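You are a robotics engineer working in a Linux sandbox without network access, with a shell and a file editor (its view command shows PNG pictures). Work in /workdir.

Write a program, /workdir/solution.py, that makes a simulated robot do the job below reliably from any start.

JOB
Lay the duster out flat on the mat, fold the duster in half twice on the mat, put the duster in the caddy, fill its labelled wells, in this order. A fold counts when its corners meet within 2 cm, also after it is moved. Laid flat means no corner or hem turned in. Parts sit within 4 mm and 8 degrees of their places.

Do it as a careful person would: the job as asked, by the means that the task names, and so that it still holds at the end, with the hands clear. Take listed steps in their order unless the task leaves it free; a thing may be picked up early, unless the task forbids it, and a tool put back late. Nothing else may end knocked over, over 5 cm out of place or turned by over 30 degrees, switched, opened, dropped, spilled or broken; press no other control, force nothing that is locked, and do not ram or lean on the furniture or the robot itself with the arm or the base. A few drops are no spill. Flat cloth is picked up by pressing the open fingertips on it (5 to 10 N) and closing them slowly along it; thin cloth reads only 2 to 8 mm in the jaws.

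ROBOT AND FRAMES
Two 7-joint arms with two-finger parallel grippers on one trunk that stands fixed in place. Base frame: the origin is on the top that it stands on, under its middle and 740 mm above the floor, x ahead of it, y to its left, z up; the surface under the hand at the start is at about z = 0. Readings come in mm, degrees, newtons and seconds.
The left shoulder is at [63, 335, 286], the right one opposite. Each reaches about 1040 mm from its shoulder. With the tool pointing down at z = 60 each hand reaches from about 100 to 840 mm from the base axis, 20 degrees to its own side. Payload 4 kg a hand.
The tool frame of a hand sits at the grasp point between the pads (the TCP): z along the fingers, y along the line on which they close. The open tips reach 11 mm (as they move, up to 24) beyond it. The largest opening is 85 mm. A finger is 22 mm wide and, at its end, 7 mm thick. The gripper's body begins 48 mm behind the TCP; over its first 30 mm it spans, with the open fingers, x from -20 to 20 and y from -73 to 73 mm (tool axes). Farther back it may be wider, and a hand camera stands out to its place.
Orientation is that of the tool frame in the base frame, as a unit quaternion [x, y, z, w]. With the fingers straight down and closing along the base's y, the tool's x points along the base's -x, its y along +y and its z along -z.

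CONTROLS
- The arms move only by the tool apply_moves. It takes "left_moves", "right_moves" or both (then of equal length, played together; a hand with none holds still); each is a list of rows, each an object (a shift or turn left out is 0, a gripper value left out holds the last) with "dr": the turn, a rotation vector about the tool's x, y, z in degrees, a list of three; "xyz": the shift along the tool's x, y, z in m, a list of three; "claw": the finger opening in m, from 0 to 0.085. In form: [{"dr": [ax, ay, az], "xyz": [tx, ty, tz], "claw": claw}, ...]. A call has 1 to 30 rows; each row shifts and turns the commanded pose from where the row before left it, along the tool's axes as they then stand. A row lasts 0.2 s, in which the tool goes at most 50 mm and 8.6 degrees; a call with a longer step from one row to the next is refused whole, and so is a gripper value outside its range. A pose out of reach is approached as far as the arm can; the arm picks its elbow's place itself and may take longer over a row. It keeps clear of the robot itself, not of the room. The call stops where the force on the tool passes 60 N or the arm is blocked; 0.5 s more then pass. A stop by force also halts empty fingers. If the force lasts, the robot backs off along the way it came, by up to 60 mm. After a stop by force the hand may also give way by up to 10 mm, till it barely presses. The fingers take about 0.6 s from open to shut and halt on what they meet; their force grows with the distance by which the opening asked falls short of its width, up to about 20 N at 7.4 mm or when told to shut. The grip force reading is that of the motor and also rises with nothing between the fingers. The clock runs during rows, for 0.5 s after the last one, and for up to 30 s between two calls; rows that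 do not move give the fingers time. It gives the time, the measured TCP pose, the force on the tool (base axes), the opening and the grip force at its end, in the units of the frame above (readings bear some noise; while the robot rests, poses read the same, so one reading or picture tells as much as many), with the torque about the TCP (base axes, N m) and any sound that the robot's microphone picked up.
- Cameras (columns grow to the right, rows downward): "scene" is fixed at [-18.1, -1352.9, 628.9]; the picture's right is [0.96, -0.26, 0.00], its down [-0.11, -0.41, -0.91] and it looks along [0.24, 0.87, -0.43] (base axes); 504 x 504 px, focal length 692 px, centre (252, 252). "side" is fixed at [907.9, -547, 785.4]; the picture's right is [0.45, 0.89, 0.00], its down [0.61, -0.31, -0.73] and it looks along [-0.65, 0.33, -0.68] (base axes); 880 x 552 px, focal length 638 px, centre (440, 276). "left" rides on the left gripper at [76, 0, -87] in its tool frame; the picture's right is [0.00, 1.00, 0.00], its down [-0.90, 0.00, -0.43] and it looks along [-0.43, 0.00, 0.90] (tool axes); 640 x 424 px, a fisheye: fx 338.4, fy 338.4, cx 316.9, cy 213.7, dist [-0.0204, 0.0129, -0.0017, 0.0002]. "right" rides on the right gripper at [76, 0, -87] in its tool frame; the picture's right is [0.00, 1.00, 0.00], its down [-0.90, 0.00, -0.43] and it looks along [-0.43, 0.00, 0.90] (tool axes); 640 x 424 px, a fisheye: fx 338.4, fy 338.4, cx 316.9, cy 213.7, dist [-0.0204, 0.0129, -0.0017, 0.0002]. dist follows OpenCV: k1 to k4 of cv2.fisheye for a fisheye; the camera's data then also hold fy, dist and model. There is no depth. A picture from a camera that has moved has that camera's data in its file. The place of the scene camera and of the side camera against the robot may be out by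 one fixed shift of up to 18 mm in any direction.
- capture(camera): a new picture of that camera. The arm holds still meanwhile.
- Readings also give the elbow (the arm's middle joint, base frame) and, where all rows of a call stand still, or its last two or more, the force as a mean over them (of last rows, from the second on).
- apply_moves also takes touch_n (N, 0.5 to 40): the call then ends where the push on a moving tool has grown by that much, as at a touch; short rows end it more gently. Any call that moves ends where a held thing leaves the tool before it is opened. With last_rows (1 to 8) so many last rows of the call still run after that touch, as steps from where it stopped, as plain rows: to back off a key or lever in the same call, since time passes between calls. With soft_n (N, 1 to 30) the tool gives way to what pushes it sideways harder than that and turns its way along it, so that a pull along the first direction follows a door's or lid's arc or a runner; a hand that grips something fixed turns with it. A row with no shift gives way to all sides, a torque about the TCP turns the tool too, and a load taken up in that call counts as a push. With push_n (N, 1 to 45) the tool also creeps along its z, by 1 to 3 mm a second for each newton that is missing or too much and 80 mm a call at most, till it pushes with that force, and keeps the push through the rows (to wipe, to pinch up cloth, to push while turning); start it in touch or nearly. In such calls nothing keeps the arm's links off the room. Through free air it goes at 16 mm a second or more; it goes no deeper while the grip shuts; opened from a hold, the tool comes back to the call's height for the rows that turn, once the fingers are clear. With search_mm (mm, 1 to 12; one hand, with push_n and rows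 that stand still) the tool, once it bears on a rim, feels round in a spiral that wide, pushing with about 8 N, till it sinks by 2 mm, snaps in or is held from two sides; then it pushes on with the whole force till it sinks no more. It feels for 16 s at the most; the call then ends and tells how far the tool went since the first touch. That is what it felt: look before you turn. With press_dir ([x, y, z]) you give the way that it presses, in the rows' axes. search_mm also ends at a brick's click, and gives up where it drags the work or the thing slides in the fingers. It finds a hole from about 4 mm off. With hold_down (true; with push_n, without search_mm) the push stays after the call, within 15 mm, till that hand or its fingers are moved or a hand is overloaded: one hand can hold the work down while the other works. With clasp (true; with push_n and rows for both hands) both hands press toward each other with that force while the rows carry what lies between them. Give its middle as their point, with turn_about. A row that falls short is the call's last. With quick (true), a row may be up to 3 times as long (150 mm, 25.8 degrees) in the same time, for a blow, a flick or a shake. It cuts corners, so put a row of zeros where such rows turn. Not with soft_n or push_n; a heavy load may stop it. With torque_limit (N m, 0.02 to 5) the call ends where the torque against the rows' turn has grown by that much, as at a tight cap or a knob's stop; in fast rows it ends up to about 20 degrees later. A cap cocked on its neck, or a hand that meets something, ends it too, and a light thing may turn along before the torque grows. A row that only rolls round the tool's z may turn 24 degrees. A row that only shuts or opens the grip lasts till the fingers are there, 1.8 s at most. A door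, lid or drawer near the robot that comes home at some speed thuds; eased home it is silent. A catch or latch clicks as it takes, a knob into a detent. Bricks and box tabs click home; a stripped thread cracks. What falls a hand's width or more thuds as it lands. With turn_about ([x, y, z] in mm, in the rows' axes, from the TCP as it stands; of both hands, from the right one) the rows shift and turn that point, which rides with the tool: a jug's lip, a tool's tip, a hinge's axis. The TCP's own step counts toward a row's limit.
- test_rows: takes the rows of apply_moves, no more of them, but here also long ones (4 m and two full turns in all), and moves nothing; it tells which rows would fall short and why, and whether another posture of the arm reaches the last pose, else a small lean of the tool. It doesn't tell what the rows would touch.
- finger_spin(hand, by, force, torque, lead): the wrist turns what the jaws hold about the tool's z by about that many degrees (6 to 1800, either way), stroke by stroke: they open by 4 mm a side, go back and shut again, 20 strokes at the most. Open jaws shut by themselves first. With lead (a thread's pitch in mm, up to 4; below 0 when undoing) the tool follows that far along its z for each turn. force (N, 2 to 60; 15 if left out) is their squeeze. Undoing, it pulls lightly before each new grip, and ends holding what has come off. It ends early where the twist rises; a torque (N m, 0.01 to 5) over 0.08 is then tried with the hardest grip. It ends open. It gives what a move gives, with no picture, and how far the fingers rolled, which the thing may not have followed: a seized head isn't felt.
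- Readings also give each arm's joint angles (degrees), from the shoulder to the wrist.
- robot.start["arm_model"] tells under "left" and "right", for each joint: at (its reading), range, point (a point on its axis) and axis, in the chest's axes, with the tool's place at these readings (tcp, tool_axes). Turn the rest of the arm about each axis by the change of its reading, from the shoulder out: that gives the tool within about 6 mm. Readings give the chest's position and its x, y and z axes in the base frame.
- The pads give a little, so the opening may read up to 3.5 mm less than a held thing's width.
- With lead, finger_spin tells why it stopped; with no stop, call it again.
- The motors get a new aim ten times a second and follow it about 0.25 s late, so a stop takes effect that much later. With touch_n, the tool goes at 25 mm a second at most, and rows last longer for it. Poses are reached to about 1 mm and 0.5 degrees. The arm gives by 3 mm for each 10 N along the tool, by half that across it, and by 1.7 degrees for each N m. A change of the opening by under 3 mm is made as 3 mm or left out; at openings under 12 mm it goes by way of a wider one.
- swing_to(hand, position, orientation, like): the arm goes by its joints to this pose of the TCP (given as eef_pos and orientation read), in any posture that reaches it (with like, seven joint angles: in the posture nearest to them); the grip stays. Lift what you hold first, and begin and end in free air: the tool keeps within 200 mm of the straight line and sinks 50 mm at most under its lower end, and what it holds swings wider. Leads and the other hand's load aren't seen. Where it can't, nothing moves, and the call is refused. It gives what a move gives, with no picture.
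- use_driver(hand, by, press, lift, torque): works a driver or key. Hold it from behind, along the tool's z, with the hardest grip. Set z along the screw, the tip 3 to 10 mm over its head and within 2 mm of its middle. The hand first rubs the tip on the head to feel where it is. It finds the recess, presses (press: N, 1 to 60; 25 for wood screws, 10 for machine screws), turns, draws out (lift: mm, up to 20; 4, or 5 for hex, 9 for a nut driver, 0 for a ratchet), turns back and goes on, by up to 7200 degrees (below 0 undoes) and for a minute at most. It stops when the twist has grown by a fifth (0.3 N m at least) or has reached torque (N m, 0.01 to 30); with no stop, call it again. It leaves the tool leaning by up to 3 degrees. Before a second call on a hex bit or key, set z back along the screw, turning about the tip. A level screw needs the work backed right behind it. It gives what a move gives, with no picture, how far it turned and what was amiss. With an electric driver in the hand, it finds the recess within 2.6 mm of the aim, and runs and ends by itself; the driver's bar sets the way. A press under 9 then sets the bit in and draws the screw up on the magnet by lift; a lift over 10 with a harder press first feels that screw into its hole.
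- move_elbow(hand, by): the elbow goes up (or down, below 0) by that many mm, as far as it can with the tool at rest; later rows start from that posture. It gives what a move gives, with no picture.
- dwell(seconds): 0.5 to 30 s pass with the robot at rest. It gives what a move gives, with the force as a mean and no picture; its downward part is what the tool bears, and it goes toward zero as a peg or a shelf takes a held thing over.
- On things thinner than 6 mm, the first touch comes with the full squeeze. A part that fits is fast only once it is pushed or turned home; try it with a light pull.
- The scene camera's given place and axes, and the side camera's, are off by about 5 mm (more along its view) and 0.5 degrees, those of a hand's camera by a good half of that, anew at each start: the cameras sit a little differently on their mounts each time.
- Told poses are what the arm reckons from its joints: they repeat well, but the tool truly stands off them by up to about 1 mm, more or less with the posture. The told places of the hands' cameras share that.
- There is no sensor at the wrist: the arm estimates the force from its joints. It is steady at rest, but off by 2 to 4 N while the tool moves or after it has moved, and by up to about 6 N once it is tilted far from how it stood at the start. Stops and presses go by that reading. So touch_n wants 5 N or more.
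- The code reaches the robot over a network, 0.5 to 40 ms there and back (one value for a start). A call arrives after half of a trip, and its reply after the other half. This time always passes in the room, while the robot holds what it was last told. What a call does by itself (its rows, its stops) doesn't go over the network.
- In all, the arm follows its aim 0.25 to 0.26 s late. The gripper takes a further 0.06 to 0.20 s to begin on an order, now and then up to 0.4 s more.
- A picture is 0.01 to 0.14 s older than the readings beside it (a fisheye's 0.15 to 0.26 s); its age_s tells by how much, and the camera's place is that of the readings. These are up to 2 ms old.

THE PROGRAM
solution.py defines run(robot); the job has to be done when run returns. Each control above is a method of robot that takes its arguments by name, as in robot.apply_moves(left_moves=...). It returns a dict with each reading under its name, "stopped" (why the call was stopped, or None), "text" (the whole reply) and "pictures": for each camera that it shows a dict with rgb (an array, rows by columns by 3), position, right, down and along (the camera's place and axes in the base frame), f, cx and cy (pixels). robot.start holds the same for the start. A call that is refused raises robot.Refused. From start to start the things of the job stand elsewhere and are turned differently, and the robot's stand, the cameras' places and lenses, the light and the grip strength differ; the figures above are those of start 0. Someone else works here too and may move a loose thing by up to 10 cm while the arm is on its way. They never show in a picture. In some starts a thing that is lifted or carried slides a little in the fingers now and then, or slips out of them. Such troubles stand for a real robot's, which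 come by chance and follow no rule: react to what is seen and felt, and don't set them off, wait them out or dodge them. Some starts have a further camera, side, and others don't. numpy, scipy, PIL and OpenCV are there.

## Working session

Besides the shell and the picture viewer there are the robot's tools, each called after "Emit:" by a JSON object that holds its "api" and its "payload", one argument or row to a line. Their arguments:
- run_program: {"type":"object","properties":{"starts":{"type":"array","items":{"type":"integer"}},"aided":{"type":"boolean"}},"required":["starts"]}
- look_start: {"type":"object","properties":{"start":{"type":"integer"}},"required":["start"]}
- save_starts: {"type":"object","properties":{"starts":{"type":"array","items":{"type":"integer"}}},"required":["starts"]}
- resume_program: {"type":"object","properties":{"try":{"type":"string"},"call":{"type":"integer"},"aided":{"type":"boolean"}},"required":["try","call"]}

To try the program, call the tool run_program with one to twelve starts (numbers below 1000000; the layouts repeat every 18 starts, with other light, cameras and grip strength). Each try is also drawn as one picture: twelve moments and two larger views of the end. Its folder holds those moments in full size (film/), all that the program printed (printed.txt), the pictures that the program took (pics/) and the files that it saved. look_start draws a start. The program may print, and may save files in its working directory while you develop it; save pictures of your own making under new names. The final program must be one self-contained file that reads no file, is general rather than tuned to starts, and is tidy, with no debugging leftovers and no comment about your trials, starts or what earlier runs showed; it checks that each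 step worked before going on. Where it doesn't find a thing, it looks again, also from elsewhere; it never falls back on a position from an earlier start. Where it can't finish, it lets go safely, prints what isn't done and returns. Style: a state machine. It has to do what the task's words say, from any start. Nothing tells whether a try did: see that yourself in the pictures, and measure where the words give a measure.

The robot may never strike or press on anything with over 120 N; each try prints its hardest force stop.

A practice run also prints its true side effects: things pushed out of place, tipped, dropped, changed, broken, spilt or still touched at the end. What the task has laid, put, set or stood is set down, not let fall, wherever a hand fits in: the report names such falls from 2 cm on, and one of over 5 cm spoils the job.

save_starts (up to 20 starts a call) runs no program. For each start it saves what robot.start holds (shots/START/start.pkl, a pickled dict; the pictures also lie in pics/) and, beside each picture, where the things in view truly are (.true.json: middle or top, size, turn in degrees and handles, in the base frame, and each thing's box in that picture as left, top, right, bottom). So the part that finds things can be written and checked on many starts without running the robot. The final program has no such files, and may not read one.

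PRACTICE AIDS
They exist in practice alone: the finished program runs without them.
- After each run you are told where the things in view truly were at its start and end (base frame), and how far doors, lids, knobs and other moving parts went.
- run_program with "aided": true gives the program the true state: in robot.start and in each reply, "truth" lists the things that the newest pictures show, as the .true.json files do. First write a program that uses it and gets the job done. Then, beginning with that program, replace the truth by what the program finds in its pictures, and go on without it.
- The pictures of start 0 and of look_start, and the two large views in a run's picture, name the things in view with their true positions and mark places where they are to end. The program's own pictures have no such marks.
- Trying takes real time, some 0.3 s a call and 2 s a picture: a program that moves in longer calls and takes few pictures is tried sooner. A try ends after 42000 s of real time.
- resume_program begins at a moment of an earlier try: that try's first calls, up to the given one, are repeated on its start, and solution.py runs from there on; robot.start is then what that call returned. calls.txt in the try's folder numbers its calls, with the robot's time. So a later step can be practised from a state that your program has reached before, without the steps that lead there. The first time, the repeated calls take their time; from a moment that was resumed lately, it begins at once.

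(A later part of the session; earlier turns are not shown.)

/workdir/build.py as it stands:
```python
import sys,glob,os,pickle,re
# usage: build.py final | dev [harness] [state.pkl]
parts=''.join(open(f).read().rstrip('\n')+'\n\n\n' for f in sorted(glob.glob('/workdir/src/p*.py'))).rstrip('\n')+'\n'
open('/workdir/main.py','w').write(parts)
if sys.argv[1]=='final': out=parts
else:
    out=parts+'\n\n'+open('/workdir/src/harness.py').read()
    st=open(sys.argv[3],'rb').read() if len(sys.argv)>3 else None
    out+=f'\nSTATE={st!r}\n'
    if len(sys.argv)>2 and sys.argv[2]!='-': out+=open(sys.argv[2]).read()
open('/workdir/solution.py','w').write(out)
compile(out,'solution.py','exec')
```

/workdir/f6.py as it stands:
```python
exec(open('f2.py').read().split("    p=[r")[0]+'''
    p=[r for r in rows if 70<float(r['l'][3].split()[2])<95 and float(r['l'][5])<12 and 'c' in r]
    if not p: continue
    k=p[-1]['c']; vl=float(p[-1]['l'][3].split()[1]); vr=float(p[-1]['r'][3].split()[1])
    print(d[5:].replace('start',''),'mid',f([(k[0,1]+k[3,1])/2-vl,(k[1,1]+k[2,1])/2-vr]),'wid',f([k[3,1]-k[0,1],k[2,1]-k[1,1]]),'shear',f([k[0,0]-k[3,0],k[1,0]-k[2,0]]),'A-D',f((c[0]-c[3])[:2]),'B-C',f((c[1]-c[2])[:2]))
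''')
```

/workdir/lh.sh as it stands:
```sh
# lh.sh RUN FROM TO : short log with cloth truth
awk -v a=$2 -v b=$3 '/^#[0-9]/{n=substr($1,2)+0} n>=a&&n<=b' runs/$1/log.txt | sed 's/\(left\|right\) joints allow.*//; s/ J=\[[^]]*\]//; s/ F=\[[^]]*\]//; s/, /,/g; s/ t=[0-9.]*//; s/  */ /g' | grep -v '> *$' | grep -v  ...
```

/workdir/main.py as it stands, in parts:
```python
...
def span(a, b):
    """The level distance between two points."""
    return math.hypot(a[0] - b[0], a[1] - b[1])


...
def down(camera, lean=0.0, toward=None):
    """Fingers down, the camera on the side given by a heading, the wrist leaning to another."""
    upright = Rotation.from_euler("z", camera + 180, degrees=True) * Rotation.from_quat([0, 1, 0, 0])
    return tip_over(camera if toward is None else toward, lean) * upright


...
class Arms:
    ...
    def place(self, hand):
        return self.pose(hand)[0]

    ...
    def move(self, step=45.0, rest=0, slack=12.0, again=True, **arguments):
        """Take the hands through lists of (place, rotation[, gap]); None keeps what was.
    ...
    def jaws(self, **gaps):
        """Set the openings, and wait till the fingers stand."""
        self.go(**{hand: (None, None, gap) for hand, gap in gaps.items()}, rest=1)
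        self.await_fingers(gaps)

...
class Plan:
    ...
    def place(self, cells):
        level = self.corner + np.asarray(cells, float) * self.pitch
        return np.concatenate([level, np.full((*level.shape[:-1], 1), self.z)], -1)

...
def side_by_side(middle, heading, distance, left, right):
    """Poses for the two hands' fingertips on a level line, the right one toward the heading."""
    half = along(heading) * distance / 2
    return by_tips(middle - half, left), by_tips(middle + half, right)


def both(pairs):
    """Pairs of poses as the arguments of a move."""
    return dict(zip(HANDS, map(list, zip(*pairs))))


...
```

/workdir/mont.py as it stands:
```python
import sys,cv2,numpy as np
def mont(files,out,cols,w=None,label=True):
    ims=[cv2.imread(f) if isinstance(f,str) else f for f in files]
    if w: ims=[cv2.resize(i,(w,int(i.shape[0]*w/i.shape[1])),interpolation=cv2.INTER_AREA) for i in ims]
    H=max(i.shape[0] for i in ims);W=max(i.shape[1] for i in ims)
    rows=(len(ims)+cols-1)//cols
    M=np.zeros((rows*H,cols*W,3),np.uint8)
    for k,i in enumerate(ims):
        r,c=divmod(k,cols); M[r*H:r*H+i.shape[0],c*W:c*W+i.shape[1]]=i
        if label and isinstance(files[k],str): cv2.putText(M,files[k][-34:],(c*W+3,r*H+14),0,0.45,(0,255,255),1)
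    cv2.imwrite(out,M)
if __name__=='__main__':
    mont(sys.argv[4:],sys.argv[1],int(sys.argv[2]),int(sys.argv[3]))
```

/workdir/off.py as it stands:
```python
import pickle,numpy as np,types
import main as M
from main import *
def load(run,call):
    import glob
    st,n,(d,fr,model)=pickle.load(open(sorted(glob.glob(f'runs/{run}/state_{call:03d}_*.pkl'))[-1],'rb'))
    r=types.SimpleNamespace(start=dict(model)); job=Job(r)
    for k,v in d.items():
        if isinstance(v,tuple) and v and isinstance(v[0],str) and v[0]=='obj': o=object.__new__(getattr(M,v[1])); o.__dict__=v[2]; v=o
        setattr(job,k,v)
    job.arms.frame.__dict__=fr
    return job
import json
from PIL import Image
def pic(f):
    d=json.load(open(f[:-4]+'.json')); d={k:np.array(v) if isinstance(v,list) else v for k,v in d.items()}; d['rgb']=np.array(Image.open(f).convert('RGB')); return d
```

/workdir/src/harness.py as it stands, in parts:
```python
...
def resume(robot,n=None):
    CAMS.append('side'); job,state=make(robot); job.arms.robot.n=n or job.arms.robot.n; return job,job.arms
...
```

```bash
cd /workdir && for s in 79 80; do grep -n '^== fold_once\|^== align\|^== put_in' runs/165_start$s/log.txt; done; sh lh.sh 165_start79 85 110 170
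```

```text
259:== fold_once after call 96 rt=299 cpu=10
311:== align after call 112 rt=401 cpu=10
374:== put_in after call 132 rt=531 cpu=11
240:== fold_once after call 89 rt=321 cpu=10
293:== align after call 106 rt=397 cpu=10
357:== put_in after call 126 rt=523 cpu=10
#85 ap l [-74.2 267.3 299.9] gap=85.1 
#85 ap r [ 87.1 -11. 378.5] gap=84.8 
#86 capture right own [[-104,-105,3],[247,-125,5],[259,228,1],[-88,246,15]] D 500/500 open 0.96 top 18.0
 cloth [[-100,-103],[249,-125],[261,225],[-87,251]] sides [350.1 350.5 348.6 353.8] area 0.914 blunt [15.6 15.6 17. 14.1]
#87 ap l [230.6 208.7 27.7] gap=0.0 
#87 ap r [-75.7 -83.7 27.6] gap=0.0 
 own [[-105,-103,3],[247,-125,5],[259,228,1],[-88,246,15]] D 500/500 open 0.96 top 18.0
#88 ap l [232. 207.7 27.4] gap=0.0 
#88 ap r [ -70.8 -113.1 27.5] gap=0.0 
 own [[-100,-132,4],[250,-127,3],[260,228,2],[-95,224,14]] D 509/509 open 0.98 top 17.0
#89 ap l [ -5. 246.3 167. ] gap=0.0 
#89 ap r [132.2 18. 149.3] gap=0.0 
 own [[-98,-130,3],[252,-127,3],[260,227,1],[-95,224,13]] D 505/505 open 0.98 top 16.0
#90 ap l [-74.6 266.9 300.6] gap=84.8 
#90 ap r [ 85.1 -12.4 378.1] gap=85.1 
#91 capture right own [[-98,-130,3],[252,-127,3],[260,227,1],[-95,224,13]] D 505/505 open 0.98 top 16.0
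 cloth [[-93,-128],[254,-126],[260,226],[-93,227]] sides [346.5 351.1 353. 355.3] area 0.933 blunt [14.1 17. 17. 15.6]
#92 ap l [-70.8 209.9 28.8] gap=0.0 
#92 ap r [ 235.5 -107.1 30.5] gap=0.0 
 own [[-98,-130,3],[252,-127,3],[260,227,1],[-95,226,8]] D 505/505 open 0.98 top 16.0
#93 ap l [-73.2 206.7 28.1] gap=0.0 
#93 ap r [ 241.3 -113.8 28.1] gap=0.0 
 own [[-98,-131,3],[261,-128,2],[260,222,1],[-98,222,7]] D 503/503 open 0.99 top 11.0
#94 ap l [ -5. 247. 168.3] gap=0.0 
#94 ap r [132.4 17.3 147.8] gap=0.0 
 own [[-98,-131,3],[259,-132,1],[260,222,1],[-96,222,8]] D 503/503 open 0.99 top 11.0
#95 ap l [-75.3 266.9 299.7] gap=85.1 
#95 ap r [ 85.4 -10.6 378.7] gap=84.8 
#96 capture right own [[-98,-131,3],[259,-132,1],[260,222,1],[-96,222,8]] D 503/503 open 0.99 top 11.0
 cloth [[-93,-129],[260,-129],[261,223],[-92,224]] sides [352.5 351.1 353.8 352.4] area 0.946 blunt [14.1 17. 17. 15.6]
== fold_once after call 96 rt=299 cpu=10
#97 ap l [-54.4 102.7 189.9] gap=36.4 
#97 ap r [228.4 43.3 169.6] gap=36.4 
#98 ap l [-67.7 42.5 83.4] gap=36.4 
#98 ap r [229. 43.8 83.3] gap=36.4 
#99 capture left own [[-98,-131,3],[259,-132,1],[260,222,1],[-96,222,8]] D 503/503 open 0.99 top 11.0
 cloth_tip [ -94.1 -127.8 4. ]
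 cloth_tip [-92.7 231. 4. ]
#100 ap l [-67.7 42.6 83.7] gap=36.4 
#100 ap r [229.1 44. 83.6] gap=36.4 
#101 ap l [-68.3 42.6 28.7] gap=36.4 
#101 ap r [229. 43.6 28. ] gap=36.4 
#102 ap l [-68.3 42.9 27.8] gap=2.0 
#102 ap r [229.1 43.4 27.5] gap=2.0 
 own [[-103,-116,3],[259,-116,1],[262,204,1],[-95,202,8]] D 485/485 open 0.91 top 19.0
#103 ap l [-68.5 42.9 29.3] gap=2.0 
#103 ap r [229.1 43.1 28.9] gap=2.0 
 own [[-102,-117,3],[259,-116,1],[262,204,1],[-95,202,8]] D 485/485 open 0.9 top 19.0
#104 ap l [-49.1 42.2 84.8] gap=2.0 
#104 ap r [245.9 43.3 85.1] gap=2.0 
 own [[-86,-95,3],[275,-94,2],[276,183,1],[-81,177,9]] D 457/457 open 0.78 top 75.0
#105 capture left own [[-86,-95,3],[275,-94,2],[276,183,1],[-81,177,9]] D 457/457 open 0.78 top 75.0
 cloth_tip [-80.5 -91.8 4. ]
 cloth_tip [-77.7 185.8 4. ]
#106 ap l [-45.3 41.6 218.6] gap=2.0 
#106 ap r [249. 44.2 219.2] gap=2.0 
 own [[-83,33,33],[275,33,33],[284,47,33],[-69,59,34]] D 367/367 open 0.1 top 209.0
#107 ap l [-67.7 205.4 36.4] gap=2.0 
#107 ap r [228.9 206.8 36.3] gap=2.0 
 own [[-105,50,3],[253,44,3],[260,52,1],[-83,76,3]] D 366/366 open 0.49 top 27.0
#108 ap l [-67.7 205.5 36.4] gap=36.1 
#108 ap r [228.2 206.8 36.4] gap=36.1 
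 own [[-105,49,3],[253,44,3],[261,52,1],[-83,76,3]] D 366/366 open 0.52 top 19.0
#109 ap l [-67.6 206.3 126.8] gap=36.1 
#109 ap r [228.5 206.7 126.6] gap=36.1 
#110 ap l [-74.7 266.6 299.9] gap=85.1 
#110 ap r [ 87. 78.6 229.2] gap=85.1 
```

```bash
cd /workdir && sh lh.sh 165_start80 84 103 170; cat pic.py
```

```text
#84 capture right own [[-96,-130,3],[252,-124,1],[262,228,1],[-95,221,3]] D 507/507 open 0.98 top 16.0
 cloth [[-95,-130],[250,-123],[261,226],[-92,219]] sides [345.3 349.6 352.9 348.8] area 0.938 blunt [14.8 17. 19.8 14.1]
#85 ap l [-63.5 208.2 29.2] gap=0.0 
#85 ap r [ 233.8 -101.1 30.5] gap=0.0 
 own [[-96,-130,3],[253,-123,2],[262,228,1],[-95,223,4]] D 507/507 open 0.98 top 16.0
#86 ap l [-65.8 211.9 28.1] gap=0.0 
#86 ap r [ 242.6 -110.7 28.4] gap=0.0 
 own [[-98,-129,3],[263,-130,4],[264,227,1],[-97,227,5]] D 507/507 open 1.0 top 8.0
#87 ap l [ 1.8 253.4 167. ] gap=0.0 
#87 ap r [135.3 20.5 148.4] gap=0.0 
 own [[-98,-129,3],[260,-129,1],[264,227,1],[-96,225,4]] D 508/508 open 1.0 top 10.0
#88 ap l [-68. 273.9 299.4] gap=85.1 
#88 ap r [ 89.4 -7.1 377.5] gap=84.7 
#89 capture right own [[-98,-129,3],[260,-129,1],[264,227,1],[-96,225,4]] D 508/508 open 1.0 top 10.0
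 cloth [[-96,-128],[257,-129],[262,225],[-93,223]] sides [353.3 354. 355.4 351. ] area 0.962 blunt [15.6 17. 18.4 16.3]
== fold_once after call 89 rt=321 cpu=10
#90 ap l [-50.3 108.8 189.9] gap=36.1 
#90 ap r [232.8 46.4 170.3] gap=36.5 
#91 ap l [-65.7 48.7 83.8] gap=36.1 
#91 ap r [231.5 47. 83.4] gap=36.5 
#92 capture left own [[-98,-129,3],[260,-129,1],[264,227,1],[-96,225,4]] D 508/508 open 1.0 top 10.0
 cloth_tip [ -93.3 -125.6 4. ]
 cloth_tip [-94. 222. 4.]
#93 ap l [-65.8 48.6 83.6] gap=36.1 
#93 ap r [231.6 47. 83.5] gap=36.5 
#94 ap l [-66.2 49.8 29.2] gap=36.1 
#94 ap r [232.7 47. 28.2] gap=36.5 
#95 ap l [-65.8 48.9 27.5] gap=2.3 
#95 ap r [232.7 47.3 27.4] gap=1.9 
 own [[-102,-112,3],[260,-114,1],[264,211,1],[-96,205,4]] D 488/488 open 0.92 top 19.0
#96 ap l [-66.1 49.9 27.9] gap=2.3 
#96 ap r [232.8 47.2 29.8] gap=1.9 
 own [[-103,-111,3],[258,-115,1],[264,210,1],[-96,205,4]] D 487/487 open 0.92 top 19.0
#97 ap l [-46. 48.2 84.5] gap=2.3 
#97 ap r [250. 46.2 84.7] gap=1.9 
 own [[-84,-90,3],[274,-97,1],[280,187,1],[-78,179,4]] D 457/457 open 0.78 top 73.0
#98 capture left own [[-84,-90,3],[274,-97,1],[280,187,1],[-78,179,4]] D 457/457 open 0.78 top 73.0
 cloth_tip [-78.6 -86.6 4. ]
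 cloth_tip [-77.9 177.7 4. ]
#99 ap l [-41.8 49.6 219.3] gap=2.3 
#99 ap r [255.1 45.6 218.8] gap=1.9 
 own [[-81,51,34],[279,42,30],[286,48,30],[-57,57,35]] D 366/366 open 0.11 top 208.0
#100 ap l [-62.3 211.5 36. ] gap=2.3 
#100 ap r [233.9 208.5 36.5] gap=1.9 
 own [[-98,49,3],[260,45,3],[267,54,2],[-69,57,3]] D 365/365 open 0.51 top 25.0
#101 ap l [-62.2 211.4 36. ] gap=36.5 
#101 ap r [233.9 208.5 36.6] gap=36.1 
 own [[-97,49,3],[260,45,3],[267,54,2],[-69,57,3]] D 364/364 open 0.52 top 18.0
#102 ap l [-62.2 210.7 126.2] gap=36.5 
#102 ap r [233.6 208.4 126.5] gap=36.1 
#103 ap l [-66.1 273.7 300.2] gap=85.1 
#103 ap r [ 91.2 82.3 228.4] gap=85.1 
import sys,re,glob
# pic.py RUN CALL -> file of the capture with that harness number
def pic(run,call):
    caps=[(int(m[1]),m[2]) for m in (re.match(r'#(\d+) capture (\w+)',l) for l in open(f'runs/{run}/log.txt')) if m]
    fs=[f for f in sorted(glob.glob(f'runs/{run}/pics/*.png')) if '/000_' not in f]
    return fs[[c for c,_ in caps].index(int(call))]
if __name__=='__main__': print(*[pic(sys.argv[1],c) for c in sys.argv[2:]])
```

```bash
cd /workdir && python res.py 151 161 | sed 's/<[^>]*>//g' | cut -c1-150; python f6.py 151 161; cat f2.py f3.py
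```

```text
151_start45 wells 4 mat A[-16, 60] [[5,-6,1],[8,-7,3],[10,5,-1]] 12/13 end [[6,-2,0],[13,-1,3],[10,2,-2]] 13/13
151_start46 wells 4 mat A[-11, 59] [[2,-3,1],[3,-3,3],[7,8,-1]] 13/13 end [[2,7,2],[11,7,4],[9,3,-2]] 12/13
151_start47 wells 4  mat A[-13, 59] [[3,-4,3],[7,-4,6],[9,5,-1]] 10/11 end [[3,0,2],[11,1,4],[9,3,-2]] 11/11
151_start48 wells 4 mat A[-9, 57] [[-2,-1,1],[2,1,3],[9,7,-2]] 13/13  end [[0,1,2],[8,4,4],[10,2,-2]] 11/11
151_start49 wells 4   mat A[-9, 62] [[2,-3,1],[3,0,3],[10,7,-2]] 13/13 end [[2,5,1],[10,7,4],[11,2,-3]] 11/12
151_start50 wells 4  mat A[-8, 59] [[-1,0,1],[2,0,4],[9,7,-2]] 12/13 end [[0,2,1],[7,4,3],[9,3,-3]] 9/10
151_start51 wells 4  mat A[-15, 62] [[1,-1,4],[5,2,6],[10,5,-1]] 11/12 end [[0,1,2],[6,2,5],[9,-1,-1]] 9/10
151_start52 wells 4  mat A[-14, 64] [[3,-5,0],[6,-5,2],[8,8,-2]] 14/14 end [[4,2,2],[12,5,4],[7,4,-2]] 13/14
151_start53 wells 4 mat A[-9, 57] [[-4,2,0],[0,5,4],[8,8,-2]] 14/14 end [[0,6,1],[8,7,5],[9,2,-2]] 11/12
151_start54 wells 4 mat A[-8, 59] [[2,-5,0],[9,-3,4],[6,5,-2]] 11/11 end [[2,1,1],[14,2,4],[6,4,-2]] 14/15
151_start55 wells 4 mat A[-7, 61] [[-6,10,0],[-1,1,3],[4,7,-2]] 11/11 end [[-4,14,1],[10,11,5],[7,4,-2]] 15/16
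151_start56 wells 4  mat A[-11, 54] [[1,-2,2],[6,2,6],[5,12,0]] 14/14  end [[3,3,2],[12,7,5],[5,7,-1]] 13/14
161_start66 wells 4 mat A[-10, 58] [[5,-5,4],[6,1,5],[6,7,-3]] 12/14 end [[3,2,2],[13,4,5],[7,5,-2]] 13/14
161_start67 wells 4 mat A[-10, 58] [[-3,-1,1],[3,3,9],[8,8,-2]] 14/14  end [[-2,-1,1],[7,0,8],[9,9,-2]] 15/15
161_start68 wells 4  mat A[1, 45] [[-10,1,-2],[-7,6,4],[5,9,-2]] 17/17 end [[-10,1,-2],[-2,6,4],[6,7,-2]] 17/17
161_start69 wells 4 mat A[-11, 64] [[-2,1,2],[4,0,4],[11,0,-1]] 13/13 end [[-1,2,1],[7,2,4],[11,-3,-1]] 13/13
161_start70 wells 4 mat A[-11, 59] [[6,-2,1],[5,-8,0],[9,7,-2]] 15/15  end [[1,1,2],[11,1,4],[8,7,-3]] 11/12
161_start71 wells 4 mat A[-8, 64] [[-4,2,1],[0,0,3],[4,5,-2]] 9/9 end [[1,7,2],[10,4,4],[6,0,-1]] 11/11
161_start72 wells 4 mat A[-9, 59] [[-4,0,2],[3,3,5],[10,17,-1]] 23/23 end [[-4,0,1],[8,1,5],[8,13,-1]] 18/18
161_start73 wells 4 mat A[-5, 49] [[-1,-6,2],[1,-2,5],[7,7,-3]] 15/16 end [[-2,-7,1],[4,-5,4],[7,5,-2]] 15/16
161_start74 wells 4  mat A[-4, 42] [[-3,2,0],[-4,9,2],[3,10,-2]] 10/11 end [[-1,4,1],[5,9,3],[8,6,-2]] 10/11
161_start75 wells 0 mat A[-12, 63] [[1,8,2],[2,8,3],[8,8,-1]] 11/11   lay_anew#209 end [[-2,23,4],[30,23,5],[10,8,0]] 37/38
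161_start76 wells 0   lay_anew#154 end [[32,35,0],[34,21,-1],[34,24,-2]] 47/47
161_start77 wells 4 mat A[-10, 59] [[3,-5,0],[4,-6,2],[9,6,-4]] 13/14 end [[2,-1,2],[6,1,4],[7,1,-2]] 8/8
151_45 mid [-1,0] wid [271,283] shear [-12,-11] A-D [-10,-7] B-C [-10,-6]
151_46 mid [-4,0] wid [272,285] shear [-2,-2] A-D [-8,-9] B-C [-7,-9]
151_47 mid [-1,2] wid [273,283] shear [-2,-1] A-D [-8,-5] B-C [-7,-8]
151_48 mid [-4,-1] wid [278,285] shear [-4,-3] A-D [-8,-7] B-C [-8,-8]
151_49 mid [-3,0] wid [271,283] shear [-3,-4] A-D [-10,-9] B-C [-7,-7]
151_50 mid [-1,0] wid [274,280] shear [-5,-6] A-D [-8,-8] B-C [-8,-10]
151_51 mid [1,0] wid [277,282] shear [-7,-10] A-D [-8,-6] B-C [-10,-8]
151_52 mid [-2,1] wid [271,284] shear [-6,-6] A-D [-7,-10] B-C [-8,-9]
151_53 mid [-2,2] wid [271,284] shear [-3,0] A-D [-7,-9] B-C [-6,-8]
151_54 mid [-2,0] wid [272,284] shear [-3,-4] A-D [-6,-6] B-C [-4,-7]
151_55 mid [-1,4] wid [270,280] shear [-2,-4] A-D [-2,-8] B-C [-22,-10]
151_56 mid [-2,1] wid [275,282] shear [-2,-2] A-D [-5,-12] B-C [-6,-8]
161_66 mid [-2,-1] wid [268,281] shear [1,1] A-D [-5,-8] B-C [-6,-10]
161_67 mid [-2,0] wid [269,280] shear [-5,-3] A-D [-8,-8] B-C [-6,-11]
161_68 mid [-4,1] wid [272,279] shear [-3,-2] A-D [-7,-10] B-C [-6,-9]
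161_69 mid [1,2] wid [280,282] shear [-4,-3] A-D [-10,0] B-C [-9,-7]
161_70 mid [-2,2] wid [273,277] shear [-5,-4] A-D [-6,-8] B-C [-8,-10]
161_71 mid [-1,2] wid [272,280] shear [-2,-4] A-D [-2,-6] B-C [-6,-6]
161_72 mid [-4,0] wid [269,281] shear [-3,-5] A-D [-10,-18] B-C [-8,-11]
161_73 mid [-1,-1] wid [271,279] shear [-4,-4] A-D [-7,-7] B-C [-5,-9]
161_74 mid [-2,0] wid [273,281] shear [-4,-3] A-D [-7,-10] B-C [-6,-8]
161_75 mid [-2,0] wid [268,279] shear [-5,-5] A-D [-8,-9] B-C [-9,-8]
161_76 mid [14,4] wid [260,277] shear [-17,-18] A-D [-27,36] B-C [-29,-8]
161_77 mid [-1,0] wid [274,280] shear [-4,-7] A-D [-6,-7] B-C [-8,-7]
import sys,re,glob,numpy as np
f=lambda a:str(np.round(a).astype(int).tolist()).replace(' ','')
for d in sorted(sum((glob.glob(f'runs/{a}_*') if '_' not in a else ['runs/'+a] for a in sys.argv[1:]),[])):
    on=False; c=None; rows=[]; t0=0
    for l in open(d+'/log.txt'):
        if l.startswith('== fold_once'): on=True; c0=c
        elif l.startswith('==') and on: break
        m=re.match(r'#\d+ t=(\S+) \w+ (\w) \[(.*?)\] F=\[(.*?)\] gap=(\S+)',l)
        if m:
            t=float(m[1])
            if on and m[2]=='l': rows.append(dict(dt=t-t0,l=m))
            elif on and rows: rows[-1]['r']=m
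            t0=t
        m=re.search(r'own (\[\[.*\]\]) D.*top (\S+)',l)
        if m:
            c=np.array(eval(m[1]))
            if on and rows: rows[-1]['c']=c
    if not on: continue
    p=[r for i,r in enumerate(rows) if float(r['l'][5])<12 and float(rows[i-1]['l'][5])>20]
    if not p: continue
    r=p[-1]
    print(d[5:],len(p),f"dt{r['dt']:.0f}",r['l'][5],r['r'][5],'z',r['l'][3].split()[2],'F',r['l'][4].split()[2],f((r['c']-c0)[:,:2]),'A-D',f((c[0]-c[3])[:2]),'B-C',f((c[1]-c[2])[:2]))
from off import *
import sys,glob,re
from pic import pic as picf
f=lambda a:str(np.round(a).astype(int).tolist()).replace(' ','')
for d in sorted(sum((glob.glob(f'runs/{a}_*') if '_' not in a else ['runs/'+a] for a in sys.argv[1:]),[])):
    on=False; caps=[]; Ds=[]; gaps=[]
    for l in open(d+'/log.txt'):
        if l.startswith('== put_in') : on=True; n0=int(l.split()[4]); Ds=[D]
        elif l.startswith('==') and on: n1=int(l.split()[4]) if len(l.split())>4 else n0; break
        m=re.search(r' D (\S+)/(\S+) .*top (\d+)',l)
        if m:
            D=m[2]; top=m[3]
            if on and 'capture' not in l: Ds.append(D)
        m=re.match(r'#(\d+) capture',l)
        if m and on: caps.append(int(m[1]))
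        m=re.search(r' r .*gap=(\S+)',l)
        if m and on and float(m[1])<20: gaps.append(m[1])
    if not on: continue
    job=load(d[5:],n1); v=job.view(pic(picf(d[5:],caps[-1])))
    s=find_cloth(v,job.caddy.place(0,30),250,5); L=job.caddy.local(s.outline)
    print(d[5:],f'h{job.caddy.heading:.0f}','ahead',f([L[:,0].min(),L[:,0].max()]),'left',f([L[:,1].min(),L[:,1].max()]),'top',top,'D',' '.join(Ds),'gaps',' '.join(gaps))
```

```bash
cd /workdir && python mont.py a.png 2 640 $(python pic.py 165_start79 96 99 105 111) 2>&1 | tail -1; sh lh.sh 165_start79 110 113 170
```

```text
#110 ap l [-74.7 266.6 299.9] gap=85.1 
#110 ap r [ 87. 78.6 229.2] gap=85.1 
#111 capture right own [[-105,49,3],[253,44,3],[261,52,1],[-83,76,3]] D 366/366 open 0.52 top 19.0
 cloth [[-100,52],[256,46],[272,224],[-92,228]] sides [356.5 179.3 363.8 176. ] area 0.487 blunt [12.7 25.5 12.7 14.1]
== align after call 112 rt=401 cpu=10
== fold_twice after call 112 rt=401 cpu=10
#113 ap l [249. 209.5 121.1] gap=54.3 
#113 ap r [339.4 85. 89.7] gap=85.1 
```

View /workdir/a.png

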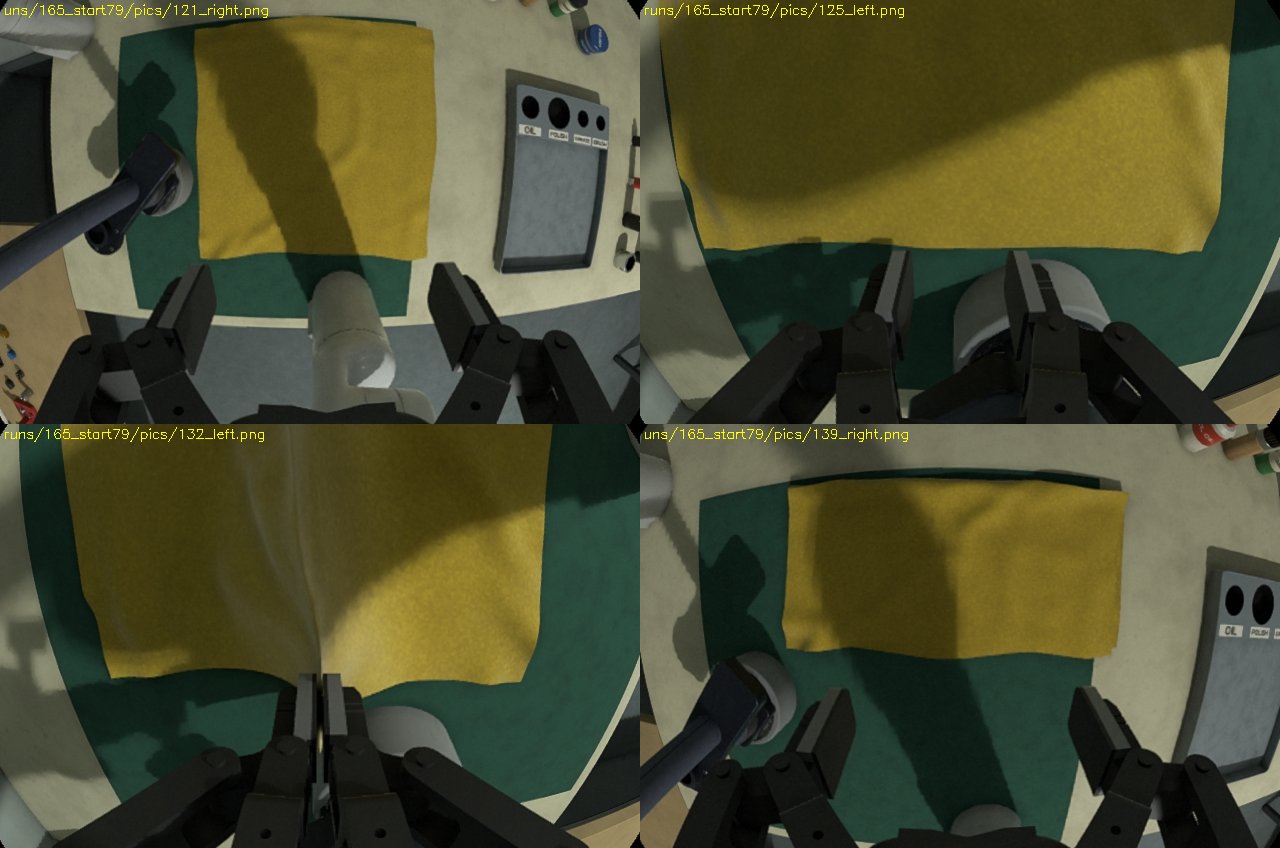

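```bash
cd /workdir && cat r3.sh r2.sh r4.sh x5.py; sed -n 1,357p src/p1_core.py
```

```text
# r3.sh extra RUN CALL
python build.py dev $1 $(ls runs/$2/state_$(printf %03d $3)_*.pkl | tail -1)
# build for a fold-2 resume: r2.sh RUN CALL [stop]
python build.py dev - $(ls runs/$1/state_$(printf %03d $2)_*.pkl | tail -1) && sed -i "s/^STOP=None/STOP=\"${3:-put_in}\"/" solution.py
# r4.sh RUN CALL STATE STOP : resume, with recovery allowed
python build.py dev - runs/$1/state_$(printf %03d $2)_$3.pkl && sed -i "s/^STOP=None; FIRST=None; NOREC=True/STOP=\"${4:-none}\"; FIRST=None; NOREC=False/" solution.py
# force two aborted lifts
STOP='fold_twice'; NOREC=False
_mv=Arms.move; _n=[0]
def _move(self,**k):
    global PLEAT
    r=_mv(self,**k); PLEAT=1.75,3.5
    if sys._getframe(1).f_code.co_name=='fold_once' and k.get('step')==25 and 'rest' not in k:
        _n[0]+=1
        if _n[0]<=2: PLEAT=9,10
    return r
Arms.move=_move
"""Lay the duster flat, fold it twice, put it in the caddy and fill the caddy's wells.

Lengths are in mm and angles in degrees.  Once the mat has been found, places are given in the
mat's frame: the origin is its middle, u runs along an edge toward the caddy, v to the left of
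that, z up.  Headings count from u toward v.
"""
import collections
import contextlib
import dataclasses
import functools
import itertools
import math
import re

import cv2
import numpy as np
from scipy import ndimage, optimize
from scipy.spatial.transform import Rotation

UP = np.array([0.0, 0.0, 1.0])
HANDS = ("left", "right")
CAMERA = np.array([76.0, 0.0, -87.0])      # a hand camera in its tool frame
WRIST = 310.0                              # from the TCP back to the wrist
MAT_TOP = 2.0
CLOTH = 360.0                              # the duster's side
WALL = 438.0                               # the hands stay at lower v than this


class Trouble(Exception):
    """A step did not go as it should."""


# ---------------------------------------------------------------- geometry

def along(heading):
    """The level unit vector with this heading."""
    return np.array([math.cos(math.radians(heading)), math.sin(math.radians(heading)), 0.0])


def heading_of(vector):
    return math.degrees(math.atan2(vector[1], vector[0]))


def wrap(angle, period=360.0):
    return (angle + period / 2) % period - period / 2


def at(point, z):
    """The point moved to height z."""
    return np.array([point[0], point[1], z], float)


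def span(a, b):
    """The level distance between two points."""
    return math.hypot(a[0] - b[0], a[1] - b[1])


def tip_over(toward, angle):
    return Rotation.from_rotvec(along(toward + 90) * math.radians(angle))


def down(camera, lean=0.0, toward=None):
    """Fingers down, the camera on the side given by a heading, the wrist leaning to another."""
    upright = Rotation.from_euler("z", camera + 180, degrees=True) * Rotation.from_quat([0, 1, 0, 0])
    return tip_over(camera if toward is None else toward, lean) * upright


def attitude(rot):
    """The camera's heading, and the lean as a rotation vector in axes turned by that heading."""
    fingers = rot.apply(UP)
    lean = tip_over(heading_of(-fingers), math.degrees(math.atan2(span(fingers, UP), -fingers[2])))
    camera = heading_of((lean.inv() * rot).apply([1, 0, 0]))
    return camera, Rotation.from_euler("z", -camera, degrees=True).apply(lean.as_rotvec())


def without_lean(pose):
    return pose[0], down(attitude(pose[1])[0])


def by_tips(tips, rot, gap=0.0):
    """The pose that has the lowest edge of the fingertips at a point."""
    beyond = math.sqrt(57.5 ** 2 - (gap / 2 - 5.5) ** 2) - 33
    tcp = np.asarray(tips, float) - rot.apply(UP) * beyond + UP * 11 * abs(rot.apply([1, 0, 0])[2])
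    return tcp, rot


def by_camera(place, rot):
    """The pose that has the hand's camera at a point."""
    return np.asarray(place, float) - rot.apply(CAMERA), rot


class Frame:
    """A level frame, given in the base frame."""

    def __init__(self, origin=(0, 0, 0), heading=0.0):
        self.origin = at(origin, 0)
        self.turn = Rotation.from_euler("z", heading, degrees=True)

    def to_base(self, point):
        return self.origin + self.turn.apply(np.asarray(point, float))

    def from_base(self, point):
        return self.turn.inv().apply(np.asarray(point, float) - self.origin)


# ---------------------------------------------------------------- arms

class Chain:
    """The joints of one arm, in the base frame."""

    def __init__(self, model, chest):
        self.zero = np.array(model["at"])
        self.limits = np.array(model["range"])
        self.points = np.array(model["point"]) + chest
        self.axes = np.array(model["axis"]) / np.linalg.norm(model["axis"], axis=1)[:, None]
        self.tcp = np.array(model["tcp"]) + chest
        self.tool = Rotation.from_matrix(np.array(model["tool_axes"]).T).as_matrix()

    def forward(self, angles):
        rot, shift, points, axes = np.eye(3), np.zeros(3), [], []
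        for point, axis, angle in zip(self.points, self.axes, angles - self.zero):
            points.append(rot @ point + shift)
            axes.append(rot @ axis)
            turn = cv2.Rodrigues(axes[-1] * math.radians(angle))[0]
            rot, shift = turn @ rot, turn @ (shift - points[-1]) + points[-1]
        return rot @ self.tcp + shift, rot @ self.tool, np.array(points), np.array(axes)

    def solve(self, place, rot):
        """Joint angles with the elbow up, and by how much they miss the pose."""
        out = heading_of(place - rot.apply(UP) * WRIST - self.points[0])
        sign = np.sign(self.axes[0][2])
        angles = np.array([sign * out, 20, 0, 100, 0, 60, -sign * wrap(out - heading_of(rot.apply([1, 0, 0])))])
        goal = rot.as_matrix()
        for _ in range(60):
            tcp, tool, points, axes = self.forward(angles)
            miss = np.r_[place - tcp, 300 * cv2.Rodrigues(goal @ tool.T)[0].ravel()]
            jacobian = np.vstack([np.cross(axes, tcp - points).T, 300 * axes.T])
            inverse = jacobian.T @ np.linalg.inv(jacobian @ jacobian.T + 100 * np.eye(6))
            elbow_up = np.array([0, 0, -0.5 * math.radians(angles[2]), 0, 0, 0, 0])
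            change = inverse @ miss + elbow_up - inverse @ (jacobian @ elbow_up)
            change *= min(1.0, 0.4 / max(np.abs(change).max(), 1e-9))
            angles = np.clip(angles + np.degrees(change), self.limits[:, 0], self.limits[:, 1])
            if np.abs(change).max() < 1e-3:
                break
        return angles, np.linalg.norm(miss)


class Arms:
    """Both arms, moved by poses in the work frame."""

    def __init__(self, robot):
        self.robot = robot
        self.now = robot.start
        self.frame = Frame()
        chest = np.array(robot.start["chest position"])
        self.chains = {hand: Chain(robot.start["arm_model"][hand], chest) for hand in HANDS}

    def pose(self, hand):
        return (self.frame.from_base(self.now[hand + "_eef_pos"]),
                self.frame.turn.inv() * Rotation.from_quat(self.now[hand + "_orientation"]))

    def place(self, hand):
        return self.pose(hand)[0]

    def tips(self, hand):
        """Where the tips of a shut hand are."""
        place, rot = self.pose(hand)
        return place + rot.apply(UP) * 24

    def gap(self, hand):
        return self.now[hand + "_finger_gap"]

    def force(self, hand):
        return self.frame.turn.inv().apply(self.now[hand + "_wrist_force"])

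    def foot(self, hand):
        return at(self.frame.from_base(self.chains[hand].points[0]), 0)

    def posture(self, hand, pose):
        return self.chains[hand].solve(self.frame.to_base(pose[0]), self.frame.turn * pose[1])

    def call(self, name, **arguments):
        try:
            self.now = getattr(self.robot, name)(**arguments)
        except self.robot.Refused as refusal:
            raise Trouble(f"a move was refused: {refusal}") from refusal
        return self.now["stopped"]

    def between(self, hand, start, end):
        """The way from one pose to another, as a function of 0 to 1, rolling as the wrist allows."""
        (camera0, lean0), (camera1, lean1) = attitude(start[1]), attitude(end[1])
        out0, out1 = (heading_of(p - rot.apply(UP) * WRIST - self.foot(hand)) for p, rot in (start, end))
        roll = wrap(out1 - out0) + wrap(camera1 - out1) - wrap(camera0 - out0)
        if abs(wrap(roll)) < 60:
            roll = wrap(roll)

        def pose(share):
            camera = camera0 + roll * share
            lean = Rotation.from_euler("z", camera, degrees=True).apply(lean0 + (lean1 - lean0) * share)
            return start[0] + (end[0] - start[0]) * share, Rotation.from_rotvec(lean) * down(camera)
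        return pose

    def move(self, step=45.0, rest=0, slack=12.0, again=True, **arguments):
        """Take the hands through lists of (place, rotation[, gap]); None keeps what was.

        Returns True where a touch that was asked for ended the move.
        """
        ways = {hand: arguments.pop(hand) for hand in HANDS if hand in arguments}
        ends = {hand: self.pose(hand) for hand in ways}
        rows, trails = {hand: [] for hand in ways}, {hand: [] for hand in ways}
        for stage in zip(*ways.values()):
            legs, count = {}, 1
            for hand, (place, rot, *gap) in zip(ways, stage):
                start = ends[hand]
                ends[hand] = (start[0] if place is None else np.asarray(place, float),
                              start[1] if rot is None else rot)
                leg = self.between(hand, start, ends[hand])
                rate = max((leg(s)[1].inv() * leg(s + 0.01)[1]).magnitude() for s in (0, 0.5, 0.99)) * 100
                count = max(count, math.ceil(np.linalg.norm(ends[hand][0] - start[0]) / step),
                            math.ceil(math.degrees(rate) / 8.2))
                legs[hand] = leg, {"claw": gap[0] / 1000} if gap else {}
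            for hand, (leg, claw) in legs.items():
                poses = [leg(i / count) for i in range(count + 1)]
                trails[hand] += poses[:-1]
                rows[hand] += [{"xyz": (rot0.inv().apply(place1 - place0) / 1000).tolist(),
                                "dr": (rot0.inv() * rot1).as_rotvec(degrees=True).tolist(), **claw}
                               for (place0, rot0), (place1, rot1) in zip(poses, poses[1:])]
        rows = {hand: some + [{}] * rest for hand, some in rows.items()}
        for first in range(0, len(next(iter(rows.values()))), 30):
            part = {hand + "_moves": some[first:first + 30] for hand, some in rows.items()}
            stopped = self.call("apply_moves", **part, **arguments)
            if stopped and "as much as was asked" in stopped:
                return True
            if stopped and "left the tool" in stopped and min(map(self.gap, ways)) > 20:
                return self.go(step=step, rest=rest, slack=slack, **ends, **arguments)
            if stopped and "blocked" in stopped and again:
                row = max(0, first + int(re.search(r"row (\d+)|$", stopped)[1] or 0) - 5)
                self.go(again=False, slack=60, **{hand: trail[:row + 1][-1] for hand, trail in trails.items()})
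            if stopped:
                raise Trouble(f"a move was stopped: {stopped}")
        for hand, (place, rot) in ends.items():
            reached, turned = self.pose(hand)
            if np.linalg.norm(reached - place) > slack or (turned.inv() * rot).magnitude() > 0.15:
                if again:
                    return self.go(step=step, rest=rest, slack=slack, again=False, **ends, **arguments)
                raise Trouble("a move fell short of its pose")
        return False

    def go(self, **arguments):
        """Like move, with one pose for a hand."""
        return self.move(**{key: [value] if key in HANDS else value for key, value in arguments.items()})

    def shift(self, **arguments):
        """Like go, with a shift for a hand."""
        return self.go(**{key: (self.place(key) + value, None) if key in HANDS else value
                          for key, value in arguments.items()})

    def jaws(self, **gaps):
        """Set the openings, and wait till the fingers stand."""
        self.go(**{hand: (None, None, gap) for hand, gap in gaps.items()}, rest=1)
        self.await_fingers(gaps)

    def await_fingers(self, gaps):
        for _ in range(3):
            before = {hand: self.gap(hand) for hand in gaps}
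            if all(abs(before[hand] - gap) < 4 for hand, gap in gaps.items()):
                break
            self.call("dwell", seconds=0.5)
            if all(abs(before[hand] - self.gap(hand)) < 0.5 for hand in gaps):
                break

    def pinch(self, hands, opening, push=6.0, inward=None):
        """Press the open fingertips on cloth and shut them slowly.

        With inward, the hand follows so that only the outer finger slides, in that direction.
        """
        gaps = [opening, *np.arange(opening - 5.5, 11.9, -5.5), 0.0]
        arguments = {}
        for hand in hands:
            to_tool = self.pose(hand)[1].inv()
            follow = np.zeros(3) if inward is None else to_tool.apply(inward) / 2000
            closing = [{"claw": gap / 1000, "xyz": (follow * (wider - gap)).tolist()}
                       for wider, gap in zip(gaps, gaps[1:])]
            arguments[hand + "_moves"] = [{}] * 3 + closing + [{}] * 3
            if len(hands) == 1:
                arguments["press_dir"] = to_tool.apply(-UP).tolist()
        stopped = self.call("apply_moves", push_n=push, **arguments)
        if stopped:
            raise Trouble(f"a pinch was stopped: {stopped}")

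    def drag(self, **shifts):
        """Press the fingertips on cloth and draw it along by a shift for each hand."""
        count = int(max(map(np.linalg.norm, shifts.values())) / 6) + 1
        steps = {hand: self.pose(hand)[1].inv().apply(shift) / count / 1000 for hand, shift in shifts.items()}
        rows = {hand + "_moves": [{}] * 6 + [{"xyz": step.tolist()}] * count + [{}] for hand, step in steps.items()}
        stopped = self.call("apply_moves", push_n=6.5, **rows)
        if stopped:
            raise Trouble(f"a stroke was stopped: {stopped}")

    def settle(self, hand):
        """Sink the last few mm, till the hand or what it holds bears lightly on something."""
        downward = self.pose(hand)[1].inv().apply(-UP).tolist()
        self.call("apply_moves", **{hand + "_moves": [{}] * 8}, push_n=5, press_dir=downward)

    def swing(self, hand, pose):
        """Go to a pose by the joints, into the posture with the elbow up."""
        stopped = self.call("swing_to", hand=hand, position=self.frame.to_base(pose[0]).tolist(),
                            orientation=(self.frame.turn * pose[1]).as_quat().tolist(),
                            like=self.posture(hand, pose)[0].tolist())
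        if stopped:
            raise Trouble(f"a swing was stopped: {stopped}")

    def stations(self, hand, start, end):
        """Poses a small turn apart, from one pose to another."""
        count = int((start[1].inv() * end[1]).magnitude() / 0.3) + 2
        return [self.between(hand, start, end)(share) for share in np.linspace(0, 1, count)]

    def can_tilt(self, hand, pose):
        """Whether the hand gets from upright into a leaning pose with the elbow up and without a jump."""
        poses = self.stations(hand, without_lean(pose), pose)
        return (all(self.reaches(hand, station) for station in poses)
                and np.abs(np.diff([self.posture(hand, station)[0] for station in poses], axis=0)).max() < 48)

    def tilt(self, hand, pose):
        """Go to a pose by short swings; in rows the elbow would sink on the way."""
        for station in self.stations(hand, self.pose(hand), pose)[1:]:
            self.swing(hand, station)

    def raise_elbow(self, hand, allowed=45):
        """Bring an elbow that has sunk to one side back up, in free air, if there is a way."""
        if abs(self.now[hand + "_joint angles"][2]) > allowed:
            with contextlib.suppress(Trouble):
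                self.swing(hand, self.pose(hand))

    def reaches(self, hand, pose):
        """Whether the arm has this pose well within its range."""
        chain = self.chains[hand]
        wrist = self.frame.to_base(pose[0] - pose[1].apply(UP) * WRIST)
        if not 262 < np.linalg.norm(wrist - chain.points[1]) < 722:
            return False
        angles, miss = self.posture(hand, pose)
        room = np.minimum(angles - chain.limits[:, 0], chain.limits[:, 1] - angles)
        return miss < 3 and bool(np.all(room > [5, 5, 5, 2, 5, 8, 18]))

    def route(self, hand, pose):
        """The poses by which a raised hand gets to another: straight, or by way of upright ones at an easy reach."""
        start = self.pose(hand)
        way = [self.between(hand, start, pose)(share) for share in (0.1, 0.3, 0.5, 0.7, 0.9)]
        wrists = np.array([place - rot.apply(UP) * WRIST for place, rot in way])
        shoulder = self.frame.from_base(self.chains[hand].points[1])
        if np.linalg.norm(wrists - shoulder, axis=1).max() < 724 and wrists[:, 1].max() < WALL - 63:
            return [pose]
        stations = []
        for place, rot in (start, pose):
            inward = along(heading_of(shoulder - place)) * np.clip(span(shoulder, place) - 480, 0, 130)
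            stations.append(without_lean((place + inward, rot)))
        return [*stations, pose]
```

```bash
cd /workdir && cat > x8.py <<'E'
@guarded
def run(robot):
    job,arms=resume(robot,106)
    d=span(arms.place('left'),arms.place('right'))
    def line(*places): return both(side_by_side(p,0,d,down(0),down(0)) for p in np.array(places,float))
    for p in WAY:
        arms.move(step=20,**line(*p))
    arms.jaws(left=36,right=36)
WAY=[[(92,15,195)],[(90,20,170)],[(89,40,160)],[(88,60,150)],[(86,90,120)],[(84,150,65)],[(84,208,12)]]
E
sh r3.sh x8.py 165_start79 96; head -3 runs/165_start79/calls.txt; sed -n '104,108p' runs/165_start79/calls.txt | cut -c1-100
```

```text
1 0.1 s capture
2 4.3 s apply_moves
3 4.3 s capture
104 210.3 s apply_moves
105 210.3 s capture
106 212.8 s apply_moves
107 217.2 s apply_moves
108 218.5 s apply_moves
```

Emit:
{"api": "resume_program", "payload": {
  "try": "165_start79",
  "call": 106,
  "aided": true
}}

```text
start 79: the program ran to its end; ended at 223 s after 8 calls; force stops 0; side effects: none; picture: runs/166_start79/film.png
truly, at the start (base frame, mm): duster middle [437.0, -494.0, 17.0], its own corners [[291.0, -505.0, 12.0], [434.0, -647.0, 5.0], [551.0, -537.0, 5.0], [423.0, -349.0, 5.0]], 35% lying open; mat top [110.0, -103.0, 2.0], turned 45.0 degrees; caddy top [435.0, -493.0, 4.0], turned 44.0 degrees; caddy middle [463.0, -466.0, 13.0], turned -46.0 degrees; tool oil dropper middle [218.0, -432.0, 54.0], turned 139.0 degrees; polish tin middle [372.0, -196.0, 24.0], turned -146.0 degrees; grease stick middle [393.0, -261.0, 40.0], turned 37.0 degrees; round brush middle [272.0, -324.0, 53.0], turned -59.0 degrees; deep twenty-four socket middle [584.0, -682.0, 33.0], turned -57.0 degrees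; spark plug socket middle [641.0, -624.0, 32.0], turned -66.0 degrees; short thirty-two socket middle [524.0, -744.0, 19.0], turned 151.0 degrees; tall socket extension middle [638.0, -740.0, 63.0], turned -75.0 degrees; drive adaptor middle [705.0, -565.0, 20.0], turned -58.0 degrees; deep eighteen socket middle [576.0, -797.0, 33.0], turned 165.0 degrees; deep twenty-seven socket middle [698.0, -679.0, 33.0], turned -60.0 degrees; short twenty-four socket middle [756.0, -619.0, 19.0], turned 175.0 degrees
truly, at the end (base frame, mm): duster middle [262.0, -67.0, 5.0], its own corners [[68.0, 2.0, 3.0], [322.0, -253.0, 2.0], [334.0, -250.0, 1.0], [85.0, 10.0, 3.0]], 51% lying open; mat top [110.0, -103.0, 2.0], turned 45.0 degrees; caddy top [434.0, -492.0, 4.0], turned 44.0 degrees; caddy middle [462.0, -465.0, 13.0], turned -46.0 degrees; tool oil dropper middle [592.0, -142.0, 54.0], turned 154.0 degrees; polish tin middle [713.0, -328.0, 23.0], turned -146.0 degrees; grease stick middle [696.0, -244.0, 40.0], turned 37.0 degrees; round brush middle [646.0, -193.0, 53.0], turned -74.0 degrees
```

```bash
cd /workdir && sh lh.sh 166_start79 100 130 170
```

```text
#107 ap l [-59. 11.7 219.3] gap=2.0 
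#107 ap r [236. 13.6 218.9] gap=2.0 
 own [[-97,-13,35],[262,-13,34],[269,4,33],[-83,13,34]] D 367/367 open 0.11 top 209.0
#108 ap l [-60.5 17.7 194.5] gap=2.0 
#108 ap r [232.9 18.7 194. ] gap=2.0 
 own [[-100,16,9],[258,12,7],[267,31,7],[-86,36,11]] D 368/368 open 0.1 top 184.0
#109 ap l [-62. 37.7 184.1] gap=2.0 
#109 ap r [232.7 37.5 185.2] gap=2.0 
 own [[-100,12,4],[258,6,4],[267,29,1],[-85,38,3]] D 367/367 open 0.12 top 175.0
#110 ap l [-62.4 57.9 174.1] gap=2.0 
#110 ap r [231.6 59.3 174. ] gap=2.0 
 own [[-99,13,3],[259,13,2],[266,30,1],[-89,37,3]] D 365/365 open 0.17 top 164.0
#111 ap l [-65.1 86.7 143.9] gap=2.0 
#111 ap r [229.3 88. 144.1] gap=2.0 
 own [[-98,13,3],[258,15,2],[264,31,1],[-93,36,3]] D 363/363 open 0.25 top 134.0
#112 ap l [-66.5 147.5 89.6] gap=2.0 
#112 ap r [226.8 148.2 89.2] gap=2.0 
 own [[-100,15,3],[257,18,4],[264,34,1],[-93,35,3]] D 365/365 open 0.41 top 80.0
#113 ap l [-67.4 204.7 36.2] gap=2.0 
#113 ap r [226.6 206.5 35.6] gap=2.0 
 own [[-105,45,3],[255,45,3],[262,55,1],[-98,62,3]] D 366/366 open 0.5 top 27.0
#114 ap l [-67.5 204.8 36.1] gap=36.1 
#114 ap r [226.7 206.6 35.6] gap=36.1 
 own [[-104,45,3],[256,44,2],[262,54,1],[-98,62,3]] D 366/366 open 0.51 top 29.0
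```

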